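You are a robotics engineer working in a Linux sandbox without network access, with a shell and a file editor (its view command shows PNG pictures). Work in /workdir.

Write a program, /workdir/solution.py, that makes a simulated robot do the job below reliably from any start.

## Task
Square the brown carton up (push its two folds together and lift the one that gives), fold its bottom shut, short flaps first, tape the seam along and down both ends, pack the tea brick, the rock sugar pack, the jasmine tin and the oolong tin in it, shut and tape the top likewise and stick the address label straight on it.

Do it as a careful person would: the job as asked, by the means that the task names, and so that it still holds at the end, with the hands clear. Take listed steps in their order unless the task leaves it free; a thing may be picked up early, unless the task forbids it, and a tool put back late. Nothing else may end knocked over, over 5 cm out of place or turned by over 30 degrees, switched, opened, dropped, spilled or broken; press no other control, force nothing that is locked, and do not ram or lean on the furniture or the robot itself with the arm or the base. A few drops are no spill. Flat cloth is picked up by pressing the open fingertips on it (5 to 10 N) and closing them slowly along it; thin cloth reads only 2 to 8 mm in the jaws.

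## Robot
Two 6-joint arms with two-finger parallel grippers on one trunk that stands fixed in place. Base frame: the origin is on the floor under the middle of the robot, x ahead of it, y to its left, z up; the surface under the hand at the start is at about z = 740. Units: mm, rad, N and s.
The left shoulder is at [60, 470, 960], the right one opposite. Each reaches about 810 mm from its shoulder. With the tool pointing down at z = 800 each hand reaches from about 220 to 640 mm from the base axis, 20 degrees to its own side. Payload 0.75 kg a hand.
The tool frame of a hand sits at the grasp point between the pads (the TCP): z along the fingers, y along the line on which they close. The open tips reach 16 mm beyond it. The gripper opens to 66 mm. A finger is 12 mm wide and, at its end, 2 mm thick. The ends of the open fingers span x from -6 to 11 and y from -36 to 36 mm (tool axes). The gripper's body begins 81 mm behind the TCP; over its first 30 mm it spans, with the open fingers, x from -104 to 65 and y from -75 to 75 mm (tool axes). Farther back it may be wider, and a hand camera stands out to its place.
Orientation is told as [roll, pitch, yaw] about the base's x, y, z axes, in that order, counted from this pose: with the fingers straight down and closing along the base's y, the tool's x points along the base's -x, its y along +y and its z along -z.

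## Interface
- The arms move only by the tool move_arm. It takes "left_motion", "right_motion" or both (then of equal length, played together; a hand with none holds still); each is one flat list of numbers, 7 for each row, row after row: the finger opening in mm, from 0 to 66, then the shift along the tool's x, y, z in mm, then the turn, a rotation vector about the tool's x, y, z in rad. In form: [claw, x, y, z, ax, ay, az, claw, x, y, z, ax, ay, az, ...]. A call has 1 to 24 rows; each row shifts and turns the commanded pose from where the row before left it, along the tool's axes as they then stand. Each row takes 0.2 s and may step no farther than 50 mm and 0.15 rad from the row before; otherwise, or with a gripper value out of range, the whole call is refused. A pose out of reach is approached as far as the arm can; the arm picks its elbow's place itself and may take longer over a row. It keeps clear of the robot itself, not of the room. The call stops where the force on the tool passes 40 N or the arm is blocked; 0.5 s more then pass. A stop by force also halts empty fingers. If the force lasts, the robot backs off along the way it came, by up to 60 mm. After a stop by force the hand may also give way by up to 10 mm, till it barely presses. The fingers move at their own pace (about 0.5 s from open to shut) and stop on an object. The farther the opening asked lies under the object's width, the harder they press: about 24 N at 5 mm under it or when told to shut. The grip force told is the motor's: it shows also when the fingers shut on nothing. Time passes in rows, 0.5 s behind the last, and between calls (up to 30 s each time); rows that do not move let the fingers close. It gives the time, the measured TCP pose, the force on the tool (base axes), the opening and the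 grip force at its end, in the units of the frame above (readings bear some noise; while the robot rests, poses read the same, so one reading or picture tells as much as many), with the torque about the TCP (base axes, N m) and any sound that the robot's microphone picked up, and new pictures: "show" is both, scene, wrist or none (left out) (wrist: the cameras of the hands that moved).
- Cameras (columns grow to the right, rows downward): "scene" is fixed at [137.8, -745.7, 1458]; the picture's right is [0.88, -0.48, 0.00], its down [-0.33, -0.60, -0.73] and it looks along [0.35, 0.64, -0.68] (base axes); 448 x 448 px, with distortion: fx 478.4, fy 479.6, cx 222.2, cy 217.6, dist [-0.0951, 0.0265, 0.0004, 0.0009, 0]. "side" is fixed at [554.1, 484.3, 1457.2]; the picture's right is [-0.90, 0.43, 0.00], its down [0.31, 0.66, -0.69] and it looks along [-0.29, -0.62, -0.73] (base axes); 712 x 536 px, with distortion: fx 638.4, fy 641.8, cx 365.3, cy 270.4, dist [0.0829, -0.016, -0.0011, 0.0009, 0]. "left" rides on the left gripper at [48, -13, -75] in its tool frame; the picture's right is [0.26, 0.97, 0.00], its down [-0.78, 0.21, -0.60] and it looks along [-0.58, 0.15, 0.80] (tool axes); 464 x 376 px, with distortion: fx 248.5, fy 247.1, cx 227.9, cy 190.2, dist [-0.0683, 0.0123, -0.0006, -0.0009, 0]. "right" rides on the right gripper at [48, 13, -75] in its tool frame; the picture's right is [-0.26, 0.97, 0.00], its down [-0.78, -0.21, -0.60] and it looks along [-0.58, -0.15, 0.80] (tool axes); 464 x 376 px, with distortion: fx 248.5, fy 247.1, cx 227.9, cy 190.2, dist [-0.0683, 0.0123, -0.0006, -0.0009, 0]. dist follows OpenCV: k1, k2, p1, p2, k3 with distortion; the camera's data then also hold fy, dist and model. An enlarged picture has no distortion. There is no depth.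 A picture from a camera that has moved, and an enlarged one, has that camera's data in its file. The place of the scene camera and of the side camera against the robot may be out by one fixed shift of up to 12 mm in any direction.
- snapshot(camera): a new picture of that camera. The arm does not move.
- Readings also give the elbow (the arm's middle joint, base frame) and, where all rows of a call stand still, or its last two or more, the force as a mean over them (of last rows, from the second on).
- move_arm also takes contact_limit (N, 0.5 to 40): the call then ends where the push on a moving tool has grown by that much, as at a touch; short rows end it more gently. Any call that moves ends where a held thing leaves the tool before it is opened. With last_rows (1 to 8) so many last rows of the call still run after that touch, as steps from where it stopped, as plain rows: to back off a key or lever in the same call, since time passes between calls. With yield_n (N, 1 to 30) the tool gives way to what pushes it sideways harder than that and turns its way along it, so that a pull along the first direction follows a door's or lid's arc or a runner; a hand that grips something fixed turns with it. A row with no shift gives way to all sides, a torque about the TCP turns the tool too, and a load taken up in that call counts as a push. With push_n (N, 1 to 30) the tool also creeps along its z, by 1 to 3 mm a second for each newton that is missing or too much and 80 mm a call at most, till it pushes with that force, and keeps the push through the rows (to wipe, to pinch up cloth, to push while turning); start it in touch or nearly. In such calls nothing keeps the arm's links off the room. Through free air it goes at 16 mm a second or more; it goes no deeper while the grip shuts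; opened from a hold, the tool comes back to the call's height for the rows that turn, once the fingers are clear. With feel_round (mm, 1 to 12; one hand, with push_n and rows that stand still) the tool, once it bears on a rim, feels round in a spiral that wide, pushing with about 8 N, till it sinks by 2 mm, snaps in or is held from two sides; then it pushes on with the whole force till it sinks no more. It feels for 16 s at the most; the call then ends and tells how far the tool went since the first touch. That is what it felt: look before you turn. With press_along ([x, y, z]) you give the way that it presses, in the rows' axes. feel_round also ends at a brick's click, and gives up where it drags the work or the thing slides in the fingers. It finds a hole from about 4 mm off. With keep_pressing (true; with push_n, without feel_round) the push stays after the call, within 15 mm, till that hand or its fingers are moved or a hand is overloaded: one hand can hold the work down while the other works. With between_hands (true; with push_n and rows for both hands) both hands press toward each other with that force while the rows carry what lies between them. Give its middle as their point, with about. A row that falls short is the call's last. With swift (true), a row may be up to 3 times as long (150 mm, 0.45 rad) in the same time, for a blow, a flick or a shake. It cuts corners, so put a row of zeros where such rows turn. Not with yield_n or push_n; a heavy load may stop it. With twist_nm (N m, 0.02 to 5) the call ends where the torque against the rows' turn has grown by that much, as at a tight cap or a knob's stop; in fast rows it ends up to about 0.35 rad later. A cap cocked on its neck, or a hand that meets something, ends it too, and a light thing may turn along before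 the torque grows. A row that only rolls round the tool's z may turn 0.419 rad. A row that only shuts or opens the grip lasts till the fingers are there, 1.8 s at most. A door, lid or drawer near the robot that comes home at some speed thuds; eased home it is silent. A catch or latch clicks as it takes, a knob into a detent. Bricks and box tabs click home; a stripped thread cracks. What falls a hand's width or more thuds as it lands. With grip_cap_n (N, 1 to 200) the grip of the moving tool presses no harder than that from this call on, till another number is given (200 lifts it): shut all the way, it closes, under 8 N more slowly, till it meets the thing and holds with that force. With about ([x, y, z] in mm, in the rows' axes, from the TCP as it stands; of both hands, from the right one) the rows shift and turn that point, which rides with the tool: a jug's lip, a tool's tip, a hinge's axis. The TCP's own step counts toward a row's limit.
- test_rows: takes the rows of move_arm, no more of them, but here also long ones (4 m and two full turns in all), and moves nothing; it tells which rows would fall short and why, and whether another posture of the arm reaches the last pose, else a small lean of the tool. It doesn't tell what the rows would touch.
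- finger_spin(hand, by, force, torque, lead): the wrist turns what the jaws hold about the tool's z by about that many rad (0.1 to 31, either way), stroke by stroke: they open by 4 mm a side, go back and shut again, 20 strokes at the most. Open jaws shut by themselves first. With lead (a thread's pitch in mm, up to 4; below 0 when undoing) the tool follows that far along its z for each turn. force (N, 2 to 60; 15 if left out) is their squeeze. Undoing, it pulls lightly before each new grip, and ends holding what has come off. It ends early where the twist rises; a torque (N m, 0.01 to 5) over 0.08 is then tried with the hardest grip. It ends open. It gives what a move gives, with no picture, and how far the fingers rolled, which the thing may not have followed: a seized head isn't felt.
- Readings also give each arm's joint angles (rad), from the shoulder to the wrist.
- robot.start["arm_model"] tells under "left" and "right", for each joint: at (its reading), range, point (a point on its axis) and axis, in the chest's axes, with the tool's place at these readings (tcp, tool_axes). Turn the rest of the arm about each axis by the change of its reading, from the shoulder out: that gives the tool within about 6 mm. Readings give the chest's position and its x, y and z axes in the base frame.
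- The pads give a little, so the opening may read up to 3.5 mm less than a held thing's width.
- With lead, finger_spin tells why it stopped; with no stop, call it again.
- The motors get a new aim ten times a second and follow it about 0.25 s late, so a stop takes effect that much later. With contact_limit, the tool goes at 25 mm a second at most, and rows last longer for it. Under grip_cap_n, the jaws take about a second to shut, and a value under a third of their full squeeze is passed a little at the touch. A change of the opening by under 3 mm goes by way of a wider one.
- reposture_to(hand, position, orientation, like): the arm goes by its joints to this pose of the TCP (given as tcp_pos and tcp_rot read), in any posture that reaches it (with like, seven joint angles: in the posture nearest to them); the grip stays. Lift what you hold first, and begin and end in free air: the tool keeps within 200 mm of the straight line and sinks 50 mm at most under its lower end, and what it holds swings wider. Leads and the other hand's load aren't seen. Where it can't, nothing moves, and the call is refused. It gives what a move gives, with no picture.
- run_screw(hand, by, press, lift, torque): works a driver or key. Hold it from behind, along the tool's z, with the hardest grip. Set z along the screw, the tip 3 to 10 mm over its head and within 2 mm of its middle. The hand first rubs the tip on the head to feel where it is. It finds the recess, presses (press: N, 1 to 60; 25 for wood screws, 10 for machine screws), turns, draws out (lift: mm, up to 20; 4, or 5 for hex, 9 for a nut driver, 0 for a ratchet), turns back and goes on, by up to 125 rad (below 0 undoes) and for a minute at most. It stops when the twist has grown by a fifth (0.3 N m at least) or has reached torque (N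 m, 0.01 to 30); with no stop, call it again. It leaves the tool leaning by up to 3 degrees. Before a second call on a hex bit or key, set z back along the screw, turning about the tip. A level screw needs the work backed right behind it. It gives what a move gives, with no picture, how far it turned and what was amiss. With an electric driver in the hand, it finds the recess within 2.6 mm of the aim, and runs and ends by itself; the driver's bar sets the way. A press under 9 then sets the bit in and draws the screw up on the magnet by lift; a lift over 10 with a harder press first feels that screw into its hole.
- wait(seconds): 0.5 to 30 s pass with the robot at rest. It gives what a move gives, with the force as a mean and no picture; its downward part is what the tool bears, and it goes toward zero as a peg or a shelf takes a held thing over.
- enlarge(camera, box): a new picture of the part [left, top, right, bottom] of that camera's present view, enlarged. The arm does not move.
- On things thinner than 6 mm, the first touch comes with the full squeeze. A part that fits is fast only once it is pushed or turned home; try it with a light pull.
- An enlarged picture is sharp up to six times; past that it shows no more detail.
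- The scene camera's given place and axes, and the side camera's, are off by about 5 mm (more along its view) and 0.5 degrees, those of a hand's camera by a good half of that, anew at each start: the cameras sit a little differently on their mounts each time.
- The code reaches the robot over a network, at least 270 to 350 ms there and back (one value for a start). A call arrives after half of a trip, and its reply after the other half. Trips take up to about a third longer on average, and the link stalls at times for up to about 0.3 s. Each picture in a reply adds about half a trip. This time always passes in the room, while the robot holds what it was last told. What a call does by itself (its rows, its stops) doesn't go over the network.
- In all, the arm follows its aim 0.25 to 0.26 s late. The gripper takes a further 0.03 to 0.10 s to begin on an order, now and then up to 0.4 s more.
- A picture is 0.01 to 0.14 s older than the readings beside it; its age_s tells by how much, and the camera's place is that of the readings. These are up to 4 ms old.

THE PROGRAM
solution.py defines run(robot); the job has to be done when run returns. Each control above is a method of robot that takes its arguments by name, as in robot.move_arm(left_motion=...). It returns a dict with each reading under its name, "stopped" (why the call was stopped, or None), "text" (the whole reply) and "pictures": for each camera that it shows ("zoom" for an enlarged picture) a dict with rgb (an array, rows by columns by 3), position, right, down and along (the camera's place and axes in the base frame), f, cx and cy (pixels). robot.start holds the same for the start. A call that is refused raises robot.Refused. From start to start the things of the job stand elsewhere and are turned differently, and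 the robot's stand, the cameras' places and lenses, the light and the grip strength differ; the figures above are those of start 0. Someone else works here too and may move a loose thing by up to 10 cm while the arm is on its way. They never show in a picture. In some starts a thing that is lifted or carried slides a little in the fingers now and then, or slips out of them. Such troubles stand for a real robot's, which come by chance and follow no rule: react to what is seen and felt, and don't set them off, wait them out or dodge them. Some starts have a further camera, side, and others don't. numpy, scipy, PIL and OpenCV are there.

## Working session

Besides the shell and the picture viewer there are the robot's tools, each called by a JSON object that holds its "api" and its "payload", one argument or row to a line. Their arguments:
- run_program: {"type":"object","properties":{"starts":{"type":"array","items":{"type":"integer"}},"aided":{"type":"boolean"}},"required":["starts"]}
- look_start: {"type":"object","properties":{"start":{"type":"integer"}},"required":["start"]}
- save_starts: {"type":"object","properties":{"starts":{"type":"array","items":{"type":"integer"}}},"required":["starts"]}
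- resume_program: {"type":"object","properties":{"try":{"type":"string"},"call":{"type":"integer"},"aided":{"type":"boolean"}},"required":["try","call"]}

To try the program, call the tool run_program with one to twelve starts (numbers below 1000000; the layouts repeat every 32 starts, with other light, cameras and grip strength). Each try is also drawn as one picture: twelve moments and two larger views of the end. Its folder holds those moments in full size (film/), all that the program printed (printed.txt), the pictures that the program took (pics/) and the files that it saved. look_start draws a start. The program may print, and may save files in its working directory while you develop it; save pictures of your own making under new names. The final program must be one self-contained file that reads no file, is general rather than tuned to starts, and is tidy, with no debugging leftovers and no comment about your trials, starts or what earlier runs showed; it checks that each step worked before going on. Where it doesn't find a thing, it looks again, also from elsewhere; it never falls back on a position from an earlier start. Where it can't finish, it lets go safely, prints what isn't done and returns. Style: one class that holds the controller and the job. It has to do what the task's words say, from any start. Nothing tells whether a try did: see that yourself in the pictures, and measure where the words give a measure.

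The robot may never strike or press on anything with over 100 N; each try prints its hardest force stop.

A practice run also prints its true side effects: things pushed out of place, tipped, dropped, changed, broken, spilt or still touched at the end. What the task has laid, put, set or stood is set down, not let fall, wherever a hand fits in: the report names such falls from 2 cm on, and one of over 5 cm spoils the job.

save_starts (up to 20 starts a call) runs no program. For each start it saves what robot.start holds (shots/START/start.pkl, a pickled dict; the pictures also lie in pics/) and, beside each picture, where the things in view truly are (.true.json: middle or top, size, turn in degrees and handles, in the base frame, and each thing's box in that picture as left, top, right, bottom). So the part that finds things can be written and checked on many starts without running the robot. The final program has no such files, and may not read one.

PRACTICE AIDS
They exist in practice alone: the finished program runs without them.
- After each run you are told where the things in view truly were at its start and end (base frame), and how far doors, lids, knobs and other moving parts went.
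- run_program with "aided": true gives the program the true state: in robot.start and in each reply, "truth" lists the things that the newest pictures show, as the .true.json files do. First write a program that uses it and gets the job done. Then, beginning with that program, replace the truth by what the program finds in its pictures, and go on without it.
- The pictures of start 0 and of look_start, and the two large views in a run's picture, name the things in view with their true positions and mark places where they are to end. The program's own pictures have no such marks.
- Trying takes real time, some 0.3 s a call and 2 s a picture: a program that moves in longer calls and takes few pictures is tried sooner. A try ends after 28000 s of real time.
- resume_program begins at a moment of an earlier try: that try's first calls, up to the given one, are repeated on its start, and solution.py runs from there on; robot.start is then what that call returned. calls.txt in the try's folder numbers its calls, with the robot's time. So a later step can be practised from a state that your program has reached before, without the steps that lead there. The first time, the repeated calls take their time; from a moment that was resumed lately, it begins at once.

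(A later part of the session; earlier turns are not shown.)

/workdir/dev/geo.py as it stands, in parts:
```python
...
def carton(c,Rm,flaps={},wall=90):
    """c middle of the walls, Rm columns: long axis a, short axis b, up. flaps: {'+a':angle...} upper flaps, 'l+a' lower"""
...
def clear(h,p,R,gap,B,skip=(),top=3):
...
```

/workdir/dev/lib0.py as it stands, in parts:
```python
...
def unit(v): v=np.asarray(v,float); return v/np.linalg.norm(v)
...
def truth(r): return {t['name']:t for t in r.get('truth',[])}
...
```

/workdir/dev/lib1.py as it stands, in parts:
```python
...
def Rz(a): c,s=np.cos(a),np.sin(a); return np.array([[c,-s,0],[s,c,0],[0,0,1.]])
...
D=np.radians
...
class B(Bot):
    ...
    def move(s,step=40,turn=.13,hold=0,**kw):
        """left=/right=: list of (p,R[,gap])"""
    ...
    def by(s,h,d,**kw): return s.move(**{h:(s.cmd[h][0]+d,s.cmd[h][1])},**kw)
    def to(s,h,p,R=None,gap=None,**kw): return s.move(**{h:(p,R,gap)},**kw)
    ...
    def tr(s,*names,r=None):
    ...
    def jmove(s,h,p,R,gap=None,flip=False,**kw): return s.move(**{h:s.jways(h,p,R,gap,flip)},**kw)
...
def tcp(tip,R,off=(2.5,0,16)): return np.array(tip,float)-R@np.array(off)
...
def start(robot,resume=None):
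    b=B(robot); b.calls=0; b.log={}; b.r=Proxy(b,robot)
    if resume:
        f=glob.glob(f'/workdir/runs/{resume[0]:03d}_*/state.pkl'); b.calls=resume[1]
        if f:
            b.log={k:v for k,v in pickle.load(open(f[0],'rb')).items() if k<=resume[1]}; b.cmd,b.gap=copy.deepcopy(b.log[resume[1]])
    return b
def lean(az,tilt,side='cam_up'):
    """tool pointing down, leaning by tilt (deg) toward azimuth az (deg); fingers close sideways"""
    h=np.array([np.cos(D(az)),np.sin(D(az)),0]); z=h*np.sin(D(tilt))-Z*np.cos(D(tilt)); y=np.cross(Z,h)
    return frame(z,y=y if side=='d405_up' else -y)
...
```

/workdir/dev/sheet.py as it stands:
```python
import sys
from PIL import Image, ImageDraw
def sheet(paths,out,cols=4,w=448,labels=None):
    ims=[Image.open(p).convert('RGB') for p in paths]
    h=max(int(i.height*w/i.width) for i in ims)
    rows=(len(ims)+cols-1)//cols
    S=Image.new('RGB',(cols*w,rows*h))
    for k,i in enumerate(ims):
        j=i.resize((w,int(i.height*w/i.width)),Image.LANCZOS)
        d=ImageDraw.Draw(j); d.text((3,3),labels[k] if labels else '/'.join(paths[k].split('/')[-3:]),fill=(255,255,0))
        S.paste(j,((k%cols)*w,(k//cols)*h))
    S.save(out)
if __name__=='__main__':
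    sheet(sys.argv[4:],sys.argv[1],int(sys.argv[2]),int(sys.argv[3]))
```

View /workdir/tmp/s.png

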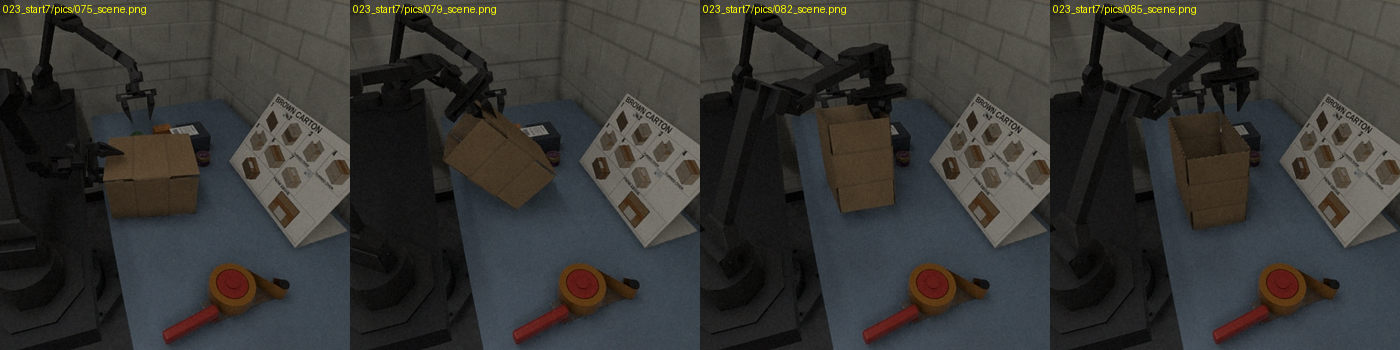

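```bash
cd /workdir
tail -2 runs/023_start7/calls.txt
cat > dev/e1.py <<'E'
import sys; sys.path.insert(0,'/workdir/dev')
from lib1 import *
@guarded
def run(robot):
    b=start(robot,(23,63))
    c=np.array([403.5,-212,0]); e=Rz(D(2))@Y
    def pose(s,a,r,ln,out=0):
        R=lean(92-180*(s>0),ln,'d405_up'); a=D(a)
        tip=c+Z*918+s*e*(110+out-r*np.sin(a))+Z*r*np.cos(a)+3*(s*e*(np.cos(a)-1)+Z*np.sin(a))
        return tcp(tip,R),R
    b.by('left',[0,60,120]); b.by('right',[0,-100,40])
    b.jmove('left',*pose(1,0,60,50,50),0); b.jmove('right',*pose(-1,0,60,50,50),0); b.r.snapshot(camera='scene')
    def both(a,r,ln,out=0,**k):
        b.move(left=pose(1,a,r,ln,out),right=pose(-1,a,r,ln,out),step=8,**k); L=b.last
        print(a,L['left_force'],L['right_force'],(b.pose('left')[0]-b.cmd['left'][0]).round(),end=''); b.tr('carton')
    both(0,60,50,10)
    for a in(15,30,45,60,30,0): both(a,60,50)
    for a,r in((45,58),(70,52),(90,46)): both(a,r,45,**({'show':'scene'} if a==90 else {}))
    for a in(70,45,20): both(a,50,45)
    for a,r,ln in((60,45,45),(90,38,40),(110,33,33),(125,30,28),(140,28,24)): both(a,r,ln,**({'show':'scene'} if a==140 else {}))
    for a,r,ln in((110,33,33),(80,38,40),(40,45,45)): both(a,r,ln,**({'show':'scene'} if a==40 else {}))
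E
cp dev/e1.py solution.py
```

```text
62 150.0 s move_arm
63 151.3 s move_arm
```

{"api": "resume_program", "payload": {
  "try": "023_start7",
  "call": 63,
  "aided": true
}}

```text
start 7: the program ran to its end; ended at 191 s after 23 calls; force stops 0; side effects: parcel left bottom is still touched; parcel right bottom is still touched; parcel back bottom is still touched; picture: runs/024_start7/film.png
truly, at the start (base frame, mm): brown carton middle [420.0, -190.0, 742.0], turned -90.0 degrees; tea brick middle [449.0, 41.0, 753.0], turned 155.0 degrees; brown carton inside top [375.0, -190.0, 823.0], turned -90.0 degrees; rock sugar pack middle [527.0, 179.0, 758.0], turned -177.0 degrees; jasmine tin middle [410.0, 151.0, 760.0], turned 84.0 degrees; oolong tin middle [618.0, -65.0, 760.0], turned -180.0 degrees; address label middle [583.0, 60.0, 815.0], turned -90.0 degrees; brown carton front bottom flap middle [329.0, -190.0, 742.0], turned to 0.0 degrees (shut 90.0, open 0.0); brown carton left bottom flap middle [333.0, -160.0, 748.0], turned to 0.0 degrees (shut 90.0, open 0.0); brown carton back bottom flap middle [329.0, -350.0, 751.0], turned to 0.0 degrees (shut 90.0, open 0.0); brown carton left wall middle [420.0, -160.0, 748.0], turned to 2.0 degrees (shut 90.0, open 0.0); brown carton back wall middle [420.0, -350.0, 751.0], turned to 178.0 degrees (shut 90.0, open 0.0); brown carton right bottom flap middle [333.0, -380.0, 745.0], turned to -0.0 degrees (shut 90.0, open 0.0); brown carton right wall middle [420.0, -380.0, 745.0], turned to 2.0 degrees (shut 90.0, open 0.0); brown carton left top flap middle [507.0, -160.0, 748.0], turned to 0.0 degrees (shut 90.0, open 0.0); brown carton front top flap middle [511.0,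 -190.0, 742.0], turned to 0.0 degrees (shut 90.0, open 0.0)
truly, at the end (base frame, mm): brown carton middle [324.0, -200.0, 871.0], turned -93.0 degrees; tea brick middle [449.0, 41.0, 753.0], turned 155.0 degrees; rock sugar pack middle [527.0, 179.0, 758.0], turned -177.0 degrees; jasmine tin middle [410.0, 151.0, 760.0], turned 84.0 degrees; oolong tin middle [618.0, -65.0, 760.0], turned -180.0 degrees; address label middle [583.0, 60.0, 815.0], turned -90.0 degrees; brown carton left bottom flap middle [408.0, -135.0, 927.0], turned to 78.0 degrees (shut 90.0, open 0.0); brown carton right bottom flap middle [403.0, -280.0, 907.0], turned to 106.4 degrees (shut 90.0, open 0.0); brown carton right wall middle [400.0, -319.0, 871.0], turned to 88.1 degrees (shut 90.0, open 0.0); brown carton left wall middle [412.0, -96.0, 871.0], turned to 88.1 degrees (shut 90.0, open 0.0); brown carton front bottom flap middle [323.0, -200.0, 963.0], turned to -1.4 degrees (shut 90.0, open 0.0); brown carton back bottom flap middle [488.0, -214.0, 963.0], turned to -1.5 degrees (shut 90.0, open 0.0); brown carton back wall middle [487.0, -214.0, 871.0], turned to 91.9 degrees (shut 90.0, open 0.0); brown carton right top flap middle [400.0, -319.0, 784.0], turned to -0.0 degrees (shut 90.0, open 0.0); brown carton left top flap middle [412.0, -96.0, 784.0], turned to 1.0 degrees (shut 90.0, open 0.0); brown carton back top flap middle [487.0, -214.0, 780.0], turned to -0.0 degrees (shut 90.0, open 0.0)
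truly, parts that move: brown carton front bottom flap turns from 90 (shut) to 0 (open) degrees: 0 at the start, -2.9 to 2.1 on the way, -1.4 at the end; brown carton left bottom flap turns from 90 (shut) to 0 (open) degrees: 0 at the start, 0 to 78 on the way, 78 at the end; brown carton back bottom flap turns from 90 (shut) to 0 (open) degrees: 0 at the start, -6.9 to 3.1 on the way, -1.5 at the end; brown carton left wall turns from 90 (shut) to 0 (open) degrees: 2 at the start, 2 to 105.8 on the way, 88.1 at the end; brown carton back wall turns from 90 (shut) to 0 (open) degrees: 178 at the start, 74.2 to 178 on the way, 91.9 at the end; brown carton right bottom flap turns from 90 (shut) to 0 (open) degrees: -0 at the start, -0 to 106.4 on the way, 106.4 at the end; brown carton right wall turns from 90 (shut) to 0 (open) degrees: 2 at the start, 2 to 105.8 on the way, 88.1 at the end; brown carton left top flap turns from 90 (shut) to 0 (open) degrees: 0 at the start, 0 to 1.1 on the way, 1 at the end
 FB=1.2 LT=1.1 LW=84 RB=1.1 RW=84
15 [-5.2, 9.7, -0.9] [4.8, -4.4, 0.6] [11. 10. -2.]   carton ([328.0, -199.0, 871.0], -90.0, 90) BB=1.1 BT=0.8 BW=95.9 FB=1 LB=13.8 LT=1.1 LW=84.1 RB=11.4 RW=84.1
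30 [-5.5, 12.7, -0.6] [2.6, -5.2, 1.4] [12. 11. -2.]   carton ([329.0, -198.0, 871.0], -91.0, 90) BW=95.1 LB=26.8 LT=1.1 LW=84.9 RB=23 RW=84.9
45 [-6.1, 12.5, 0.2] [0.3, -5.4, 3.2] [15. 12. -2.]   carton ([331.0, -192.0, 871.0], -93.0, 90) BT=0.6 BW=94.5 FB=-0.9 LB=42.2 LT=1.1 LW=85.5 RB=33 RW=85.5
60 [-5.9, 12.4, 0.6] [1.7, -4.4, 5.3] [16. 11.  2.]   carton ([331.0, -192.0, 871.0], -93.0, 90) BB=-1 BW=94 FB=-1.6 LB=54.6 LT=1.1 LW=86 RB=48.8 RW=86
30 [6.2, -7.7, 1.6] [0.5, -0.1, -1.7] [  2.  -1. -11.]   carton ([321.0, -192.0, 871.0], -91.0, 90) BB=-1 BW=95.1 FB=-1.6 FT=3.7 LB=43.4 LT=1.1 LW=84.9 RB=30.2 RW=84.9
0 [5.2, -7.4, -0.2] [-0.1, 0.5, -1.9] [ -2.  -3. -14.]   carton ([321.0, -192.0, 871.0], -91.0, 90) BB=-1 BW=95.4 FB=-1.5 FT=2.1 LB=26.1 LT=1.1 LW=84.6 RB=22.5 RW=84.6
45 [-5.2, 10.5, -0.7] [-0.8, -3.4, -0.1] [ 9.  7. -1.]   carton ([323.0, -193.0, 871.0], -92.0, 90) BB=-1 BW=94.5 FB=-1.5 LB=44.9 LT=1.1 LW=85.5 RB=39.2 RW=85.5
70 [-5.0, 10.4, 4.3] [0.9, -4.1, 8.5] [11.  7.  9.]   carton ([327.0, -193.0, 871.0], -92.0, 90) BB=-2.7 BT=1.6 BW=94.3 FB=-2.9 LB=59.1 LT=1.1 LW=85.7 RB=58 RW=85.7
90 [3.1, -2.5, 5.4] [0.2, -0.9, 12.4] [10.  2. 15.]   carton ([326.0, -193.0, 871.0], -92.0, 90) BB=-2.7 BT=1 BW=93 FB=-1.5 LB=70.8 LT=1 LW=87 RB=76.7 RW=87
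70 [-4.0, 7.2, 1.1] [0.7, 0.8, 2.1] [7. 3. 0.]   carton ([322.0, -193.0, 871.0], -92.0, 90) BB=-1.5 BT=-1.3 BW=92.8 FB=-1.5 LB=67.9 LT=1 LW=87.2 RB=74.4 RW=87.2
45 [6.7, -7.4, 1.5] [0.0, 0.2, -1.5] [  2.  -2. -10.]   carton ([320.0, -193.0, 871.0], -92.0, 90) BB=-1.5 BW=93.5 FB=-1.5 FT=3.3 LB=59.2 LT=1 LW=86.5 RB=47.7 RW=86.5
20 [6.2, -7.4, 1.8] [0.5, 0.0, -3.8] [ -2.  -2. -14.]   carton ([320.0, -193.0, 871.0], -92.0, 90) BB=-1.5 BW=93.6 FB=-1.5 FT=2.4 LB=41.8 LT=1 LW=86.4 RB=39.9 RW=86.4
60 [-6.2, 9.2, 0.3] [0.9, -1.0, 3.6] [4. 3. 2.]   carton ([325.0, -197.0, 871.0], -92.0, 90) BB=-1.5 BW=93.2 FB=-1.5 LB=56.5 LT=1 LW=86.8 RB=54.6 RW=86.8
90 [-3.5, 4.8, 3.1] [-1.4, -1.2, 12.9] [ 6.  1. 11.]   carton ([326.0, -197.0, 871.0], -92.0, 90) BB=-2.4 BT=0.9 BW=92.9 FB=-1.5 LB=70.4 LT=1 LW=87.1 RB=77.2 RW=87.1
REACH left [ 400.73 -132.57  929.59] [ 0.96  1.07  0.37  0.36  1.17 -0.62] 2
STOP  ['left hand out of reach, approached as far as the arm can: row 2 (row 2: the arm is stretched; short by 3.0 mm and 0.035 rad)']
HALT
```

```bash
cd /workdir; d=$(ls -d runs/* | tail -1); echo $d; head -8 $d/printed.txt | cut -c1-200; rm tmp/s.png; python3 dev/sheet.py tmp/s.png 4 350 $(ls $d/pics/*scene.png | tail -4)
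```

```text
runs/024_start7
0 [-3.7, 6.1, -1.7] [4.7, -0.9, -0.3] [ 2.  4. -0.]   carton ([322.0, -207.0, 871.0], -88.0, 90) BB=1.1 BW=96 FB=1.2 LT=1.1 LW=84 RB=1.1 RW=84
15 [-5.2, 9.7, -0.9] [4.8, -4.4, 0.6] [11. 10. -2.]   carton ([328.0, -199.0, 871.0], -90.0, 90) BB=1.1 BT=0.8 BW=95.9 FB=1 LB=13.8 LT=1.1 LW=84.1 RB=11.4 RW=84.1
30 [-5.5, 12.7, -0.6] [2.6, -5.2, 1.4] [12. 11. -2.]   carton ([329.0, -198.0, 871.0], -91.0, 90) BW=95.1 LB=26.8 LT=1.1 LW=84.9 RB=23 RW=84.9
45 [-6.1, 12.5, 0.2] [0.3, -5.4, 3.2] [15. 12. -2.]   carton ([331.0, -192.0, 871.0], -93.0, 90) BT=0.6 BW=94.5 FB=-0.9 LB=42.2 LT=1.1 LW=85.5 RB=33 RW=85.5
60 [-5.9, 12.4, 0.6] [1.7, -4.4, 5.3] [16. 11.  2.]   carton ([331.0, -192.0, 871.0], -93.0, 90) BB=-1 BW=94 FB=-1.6 LB=54.6 LT=1.1 LW=86 RB=48.8 RW=86
30 [6.2, -7.7, 1.6] [0.5, -0.1, -1.7] [  2.  -1. -11.]   carton ([321.0, -192.0, 871.0], -91.0, 90) BB=-1 BW=95.1 FB=-1.6 FT=3.7 LB=43.4 LT=1.1 LW=84.9 RB=30.2 RW=84.9
0 [5.2, -7.4, -0.2] [-0.1, 0.5, -1.9] [ -2.  -3. -14.]   carton ([321.0, -192.0, 871.0], -91.0, 90) BB=-1 BW=95.4 FB=-1.5 FT=2.1 LB=26.1 LT=1.1 LW=84.6 RB=22.5 RW=84.6
45 [-5.2, 10.5, -0.7] [-0.8, -3.4, -0.1] [ 9.  7. -1.]   carton ([323.0, -193.0, 871.0], -92.0, 90) BB=-1 BW=94.5 FB=-1.5 LB=44.9 LT=1.1 LW=85.5 RB=39.2 RW=85.5
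```

View /workdir/tmp/s.png

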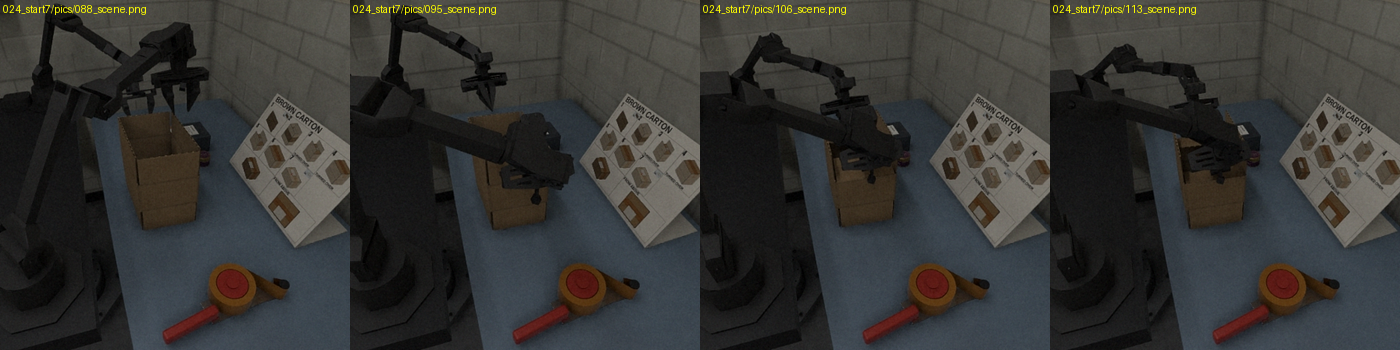

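```bash
cd /workdir
cat >> dev/lib1.py <<'E'
def cframe(b):
    """middle (z=0), long axis (right->left wall), short axis"""
    T=truth(b.last); g=lambda n: np.array(T['brown carton'+n]['centre'])*[1,1,0]
    if 'brown carton left wall' in T and 'brown carton right wall' in T:
        a=unit(g(' left wall')-g(' right wall')); c=(g(' left wall')+g(' right wall'))/2
    else:
        y=D(T['brown carton']['yaw']); a=-np.array([np.cos(y),np.sin(y),0]); c=np.array(T['brown carton inside']['top'])*[1,1,0]
    if a[1]<0: a=-a
    return c,a,np.cross(a,Z)
def azi(v): return np.degrees(np.arctan2(v[1],v[0]))
E
sed -n '79,86p' runs/024_start7/calls.txt
cat > dev/e1.py <<'E'
import sys; sys.path.insert(0,'/workdir/dev')
from lib1 import *
@guarded
def run(robot):
    b=start(robot,(24,82))
    b.move(left=(b.cmd['left'][0]+[-40,140,60],),right=(b.cmd['right'][0]+[0,-70,10],)); b.r.snapshot(camera='scene'); b.tr('carton')
    c,a,n=cframe(b); R=lean(90,55,'d405_up')
    b.to('right',tcp(c-a*150+Z*840,R),R,66); b.to('right',tcp([400,-250,840],R),step=12); b.by('right',[0,-40,0]); b.by('right',[0,0,200],show='scene'); b.tr('carton')
    for s in(1,-1):
        c,a,n=cframe(b); R=lean(azi(n),25,'d405_up'); p=c+s*a*62+n*38
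        b.jmove('right',tcp(p+Z*1030,R),R,0)
        for z in(960,920,900,885,870):
            b.to('right',tcp(p+Z*z,R),step=10); print(z,b.last['right_force'],(b.pose('right')[0]-b.cmd['right'][0]).round(),end=''); b.tr('carton')
        b.r.snapshot(camera='scene')
        b.to('right',tcp(p+Z*1030,R),step=20); b.tr('carton')
E
cp dev/e1.py solution.py; python3 -c "
import sys; sys.path.insert(0,'dev')
from geo import *
for z in(960,920,880):
  for t,o in((20,38),(25,38),(30,45)):
    R=lean(0,t,'d405_up'); print(z,t,clear('right',tcp([400+o,62,z],R),R,0,carton(np.array([400,0,871]),Rz(D(90)),{'+a':150,'-a':42})))"
```

```text
79 181.3 s move_arm
80 182.9 s move_arm
81 184.4 s move_arm
82 185.9 s move_arm
83 187.8 s move_arm
84 189.4 s move_arm
85 190.8 s move_arm
86 191.1 s snapshot
960 20 [(33.1, 'finger', 'f-b'), (35.4, 'cube', 'f+b'), (52.3, 'finger', 'w-b')]
960 25 [(27.0, 'cube', 'f+b'), (34.0, 'finger', 'f-b'), (52.7, 'finger', 'w-b')]
960 30 [(25.3, 'cube', 'f+b'), (27.2, 'finger', 'f-b'), (49.0, 'finger', 'w-b')]
920 20 [(22.2, 'cube', 'f+b'), (32.6, 'finger', 'f-b'), (33.8, 'finger', 'w-b')]
920 25 [(15.4, 'cube', 'f+b'), (34.0, 'finger', 'f-b'), (34.0, 'finger', 'w-b')]
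920 30 [(16.5, 'cube', 'f+b'), (27.2, 'finger', 'f-b'), (27.2, 'finger', 'w-b')]
880 20 [(7.8, 'd405', 'f-b'), (14.7, 'finger', 'f+a'), (22.2, 'cube', 'f+b')]
880 25 [(14.5, 'finger', 'f+a'), (14.9, 'd405', 'f-b'), (15.4, 'cube', 'f+b')]
880 30 [(14.3, 'finger', 'f+a'), (16.5, 'cube', 'f+b'), (19.4, 'cube', 'f+a')]
```

{"api": "resume_program", "payload": {
  "try": "024_start7",
  "call": 82,
  "aided": true
}}

```text
start 7: the program ran to its end; ended at 225 s after 22 calls; force stops 0; side effects: none; picture: runs/025_start7/film.png
truly, at the start (base frame, mm): brown carton middle [420.0, -190.0, 742.0], turned -90.0 degrees; tea brick middle [449.0, 41.0, 753.0], turned 155.0 degrees; brown carton inside top [375.0, -190.0, 823.0], turned -90.0 degrees; rock sugar pack middle [527.0, 179.0, 758.0], turned -177.0 degrees; jasmine tin middle [410.0, 151.0, 760.0], turned 84.0 degrees; oolong tin middle [618.0, -65.0, 760.0], turned -180.0 degrees; address label middle [583.0, 60.0, 815.0], turned -90.0 degrees; brown carton front bottom flap middle [329.0, -190.0, 742.0], turned to 0.0 degrees (shut 90.0, open 0.0); brown carton left bottom flap middle [333.0, -160.0, 748.0], turned to 0.0 degrees (shut 90.0, open 0.0); brown carton back bottom flap middle [329.0, -350.0, 751.0], turned to 0.0 degrees (shut 90.0, open 0.0); brown carton left wall middle [420.0, -160.0, 748.0], turned to 2.0 degrees (shut 90.0, open 0.0); brown carton back wall middle [420.0, -350.0, 751.0], turned to 178.0 degrees (shut 90.0, open 0.0); brown carton right bottom flap middle [333.0, -380.0, 745.0], turned to -0.0 degrees (shut 90.0, open 0.0); brown carton right wall middle [420.0, -380.0, 745.0], turned to 2.0 degrees (shut 90.0, open 0.0); brown carton left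 top flap middle [507.0, -160.0, 748.0], turned to 0.0 degrees (shut 90.0, open 0.0); brown carton front top flap middle [511.0, -190.0, 742.0], turned to 0.0 degrees (shut 90.0, open 0.0)
truly, at the end (base frame, mm): brown carton middle [303.0, -217.0, 871.0], turned -93.0 degrees; tea brick middle [449.0, 41.0, 753.0], turned 155.0 degrees; brown carton inside top [384.0, -222.0, 916.0], turned -93.0 degrees; rock sugar pack middle [527.0, 179.0, 758.0], turned -177.0 degrees; jasmine tin middle [410.0, 151.0, 760.0], turned 84.0 degrees; oolong tin middle [618.0, -65.0, 760.0], turned -180.0 degrees; address label middle [583.0, 60.0, 815.0], turned -90.0 degrees; brown carton back bottom flap middle [466.0, -235.0, 963.0], turned to -1.5 degrees (shut 90.0, open 0.0); brown carton right bottom flap middle [380.0, -312.0, 949.0], turned to 39.9 degrees (shut 90.0, open 0.0); brown carton left bottom flap middle [388.0, -137.0, 952.0], turned to 33.8 degrees (shut 90.0, open 0.0); brown carton front bottom flap middle [302.0, -217.0, 963.0], turned to -1.4 degrees (shut 90.0, open 0.0); brown carton back wall middle [465.0, -235.0, 871.0], turned to 93.1 degrees (shut 90.0, open 0.0); brown carton right wall middle [378.0, -338.0, 871.0], turned to 86.9 degrees (shut 90.0, open 0.0); brown carton left wall middle [390.0, -114.0, 871.0], turned to 86.9 degrees (shut 90.0, open 0.0); brown carton back top flap middle [465.0, -235.0, 780.0], turned to 0.5 degrees (shut 90.0, open 0.0); brown carton right top flap middle [377.0, -338.0, 784.0], turned to -0.0 degrees (shut 90.0, open 0.0)
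truly, parts that move: brown carton front bottom flap turns from 90 (shut) to 0 (open) degrees: 0 at the start, -2.9 to 1.2 on the way, -1.4 at the end; brown carton left bottom flap turns from 90 (shut) to 0 (open) degrees: 0 at the start, 0 to 70.8 on the way, 33.8 at the end; brown carton back bottom flap turns from 90 (shut) to 0 (open) degrees: 0 at the start, -2.7 to 1.1 on the way, -1.5 at the end; brown carton left wall turns from 90 (shut) to 0 (open) degrees: 2 at the start, 2 to 87.2 on the way, 86.9 at the end; brown carton back wall turns from 90 (shut) to 0 (open) degrees: 178 at the start, 92.8 to 178 on the way, 93.1 at the end; brown carton right bottom flap turns from 90 (shut) to 0 (open) degrees: -0 at the start, -0 to 76.7 on the way, 39.9 at the end; brown carton right wall turns from 90 (shut) to 0 (open) degrees: 2 at the start, 2 to 87.2 on the way, 86.9 at the end; brown carton left top flap turns from 90 (shut) to 0 (open) degrees: 0 at the start, 0 to 1.1 on the way, 1 at the end
   carton ([320.0, -193.0, 871.0], -91.0, 90) BB=-1.5 BT=-0.9 BW=93.6 FB=-1.5 LB=36.3 LW=86.4 RB=39.9 RW=86.4
   carton ([309.0, -131.0, 871.0], -87.0, 90) BB=-1.5 BW=93.6 FB=-1.5 LB=36.2 LT=1 LW=86.4 RB=39.9 RW=86.4
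960 [0.6, -0.4, 2.7] [2. 3. 6.]   carton ([309.0, -131.0, 871.0], -87.0, 90) BB=-1.4 BT=-0.8 BW=94.6 FB=-1.4 LB=41.1 LT=1 LW=85.4 RB=39.9 RW=85.4
920 [0.2, 0.9, 3.3] [3. 4. 8.]   carton ([309.0, -158.0, 871.0], -90.0, 90) BB=-1.4 BW=95.3 FB=-1.5 FT=1 LB=39 LT=1 LW=84.7 RB=39.7
900 [-0.2, 0.7, 11.1] [ 5.  7. 18.]   carton ([311.0, -160.0, 873.0], -90.0, 90) BB=-1.4 BT=1 BW=95.3 FB=-1.5 LB=37 LT=1 LW=84.7 RB=39.7
885 [0.3, 2.1, 12.7] [ 6. 10. 20.]   carton ([311.0, -164.0, 871.0], -91.0, 90) BB=-1.4 BT=1.5 BW=95.2 FB=-1.7 FT=-1.3 LB=42.8 LT=1 LW=84.8 RB=39.5
870 [0.0, 3.3, 22.8] [ 8. 14. 35.]   carton ([312.0, -162.0, 873.0], -91.0, 90) BB=-1.4 BT=2.8 BW=94.8 FB=-1.8 FT=-2.5 LB=46.4 LT=1 LW=85.1 RB=39.5
   carton ([304.0, -173.0, 871.0], -91.0, 90) BB=-1.4 BW=94.8 FB=-1.5 LB=36.3 LT=1 LW=85.2 RB=39.5 RW=85.2
960 [0.0, 1.4, 3.1] [2. 5. 7.]   carton ([304.0, -175.0, 872.0], -91.0, 90) BB=-1.4 BW=94.8 FB=-1.5 LB=36.3 LW=85.2 RB=42 RW=85.2
920 [1.2, 0.4, 1.8] [3. 4. 4.]   carton ([305.0, -195.0, 871.0], -92.0, 90) BB=-1.5 BW=94.8 FB=-1.5 LB=36.1 LW=85.2 RB=39.9 RW=85.2
900 [0.8, 0.1, 2.6] [3. 5. 5.]   carton ([305.0, -195.0, 871.0], -92.0, 90) BB=-1.5 BW=94.8 FB=-1.5 LB=36.1 LW=85.2 RB=40.1 RW=85.2
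885 [1.0, 2.2, 5.0] [4. 5. 7.]   carton ([304.0, -207.0, 872.0], -93.0, 90) BB=-1.6 BW=94.1 FB=-1.5 LB=36.1 LW=85.9 RB=53.2 RW=85.9
870 [0.6, 1.0, 4.8] [5. 6. 8.]   carton ([305.0, -216.0, 871.0], -93.0, 90) BB=-1.5 BW=93.2 FB=-1.4 LB=34.1 LW=86.8 RB=65.5 RW=86.8
   carton ([303.0, -217.0, 871.0], -93.0, 90) BB=-1.5 BW=93.1 FB=-1.4 LB=33.8 LW=86.9 RB=39.9 RW=86.9
```

```bash
cd /workdir; d=$(ls -d runs/* | tail -1); echo $d; head -3 $d/printed.txt | cut -c1-200; rm tmp/s.png; python3 dev/sheet.py tmp/s.png 4 350 $(ls $d/pics/*scene.png | tail -4)
```

```text
runs/025_start7
   carton ([320.0, -193.0, 871.0], -91.0, 90) BB=-1.5 BT=-0.9 BW=93.6 FB=-1.5 LB=36.3 LW=86.4 RB=39.9 RW=86.4
   carton ([309.0, -131.0, 871.0], -87.0, 90) BB=-1.5 BW=93.6 FB=-1.5 LB=36.2 LT=1 LW=86.4 RB=39.9 RW=86.4
960 [0.6, -0.4, 2.7] [2. 3. 6.]   carton ([309.0, -131.0, 871.0], -87.0, 90) BB=-1.4 BT=-0.8 BW=94.6 FB=-1.4 LB=41.1 LT=1 LW=85.4 RB=39.9 RW=85.4
```

View /workdir/tmp/s.png

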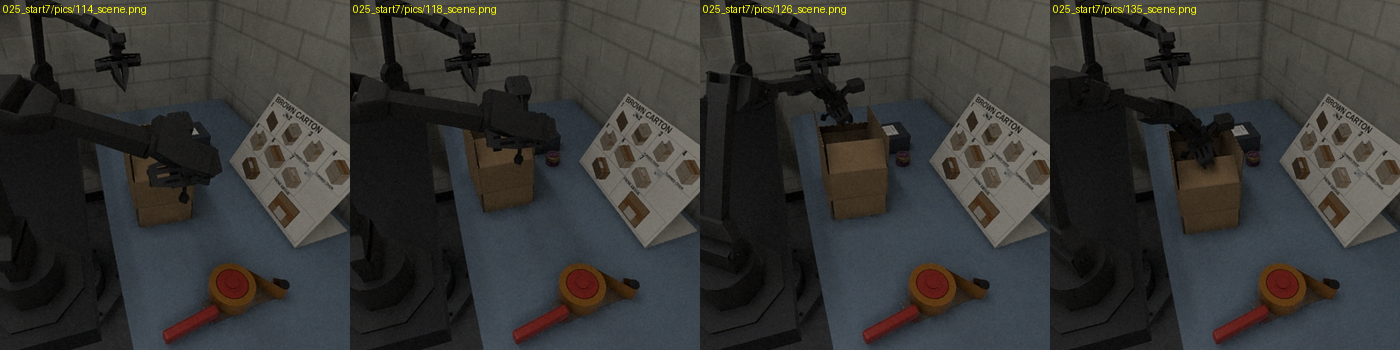

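```bash
cd /workdir && ls && wc -l dev/*.py
```

```text
dev
pics
runs
shots
solution.py
start0
tmp
   15 dev/e1.py
   12 dev/fing.py
   38 dev/geo.py
   54 dev/lib0.py
  161 dev/lib1.py
   19 dev/maps.py
   23 dev/maps2.py
   14 dev/sheet.py
   14 dev/tab.py
   21 dev/viz.py
  371 total
```

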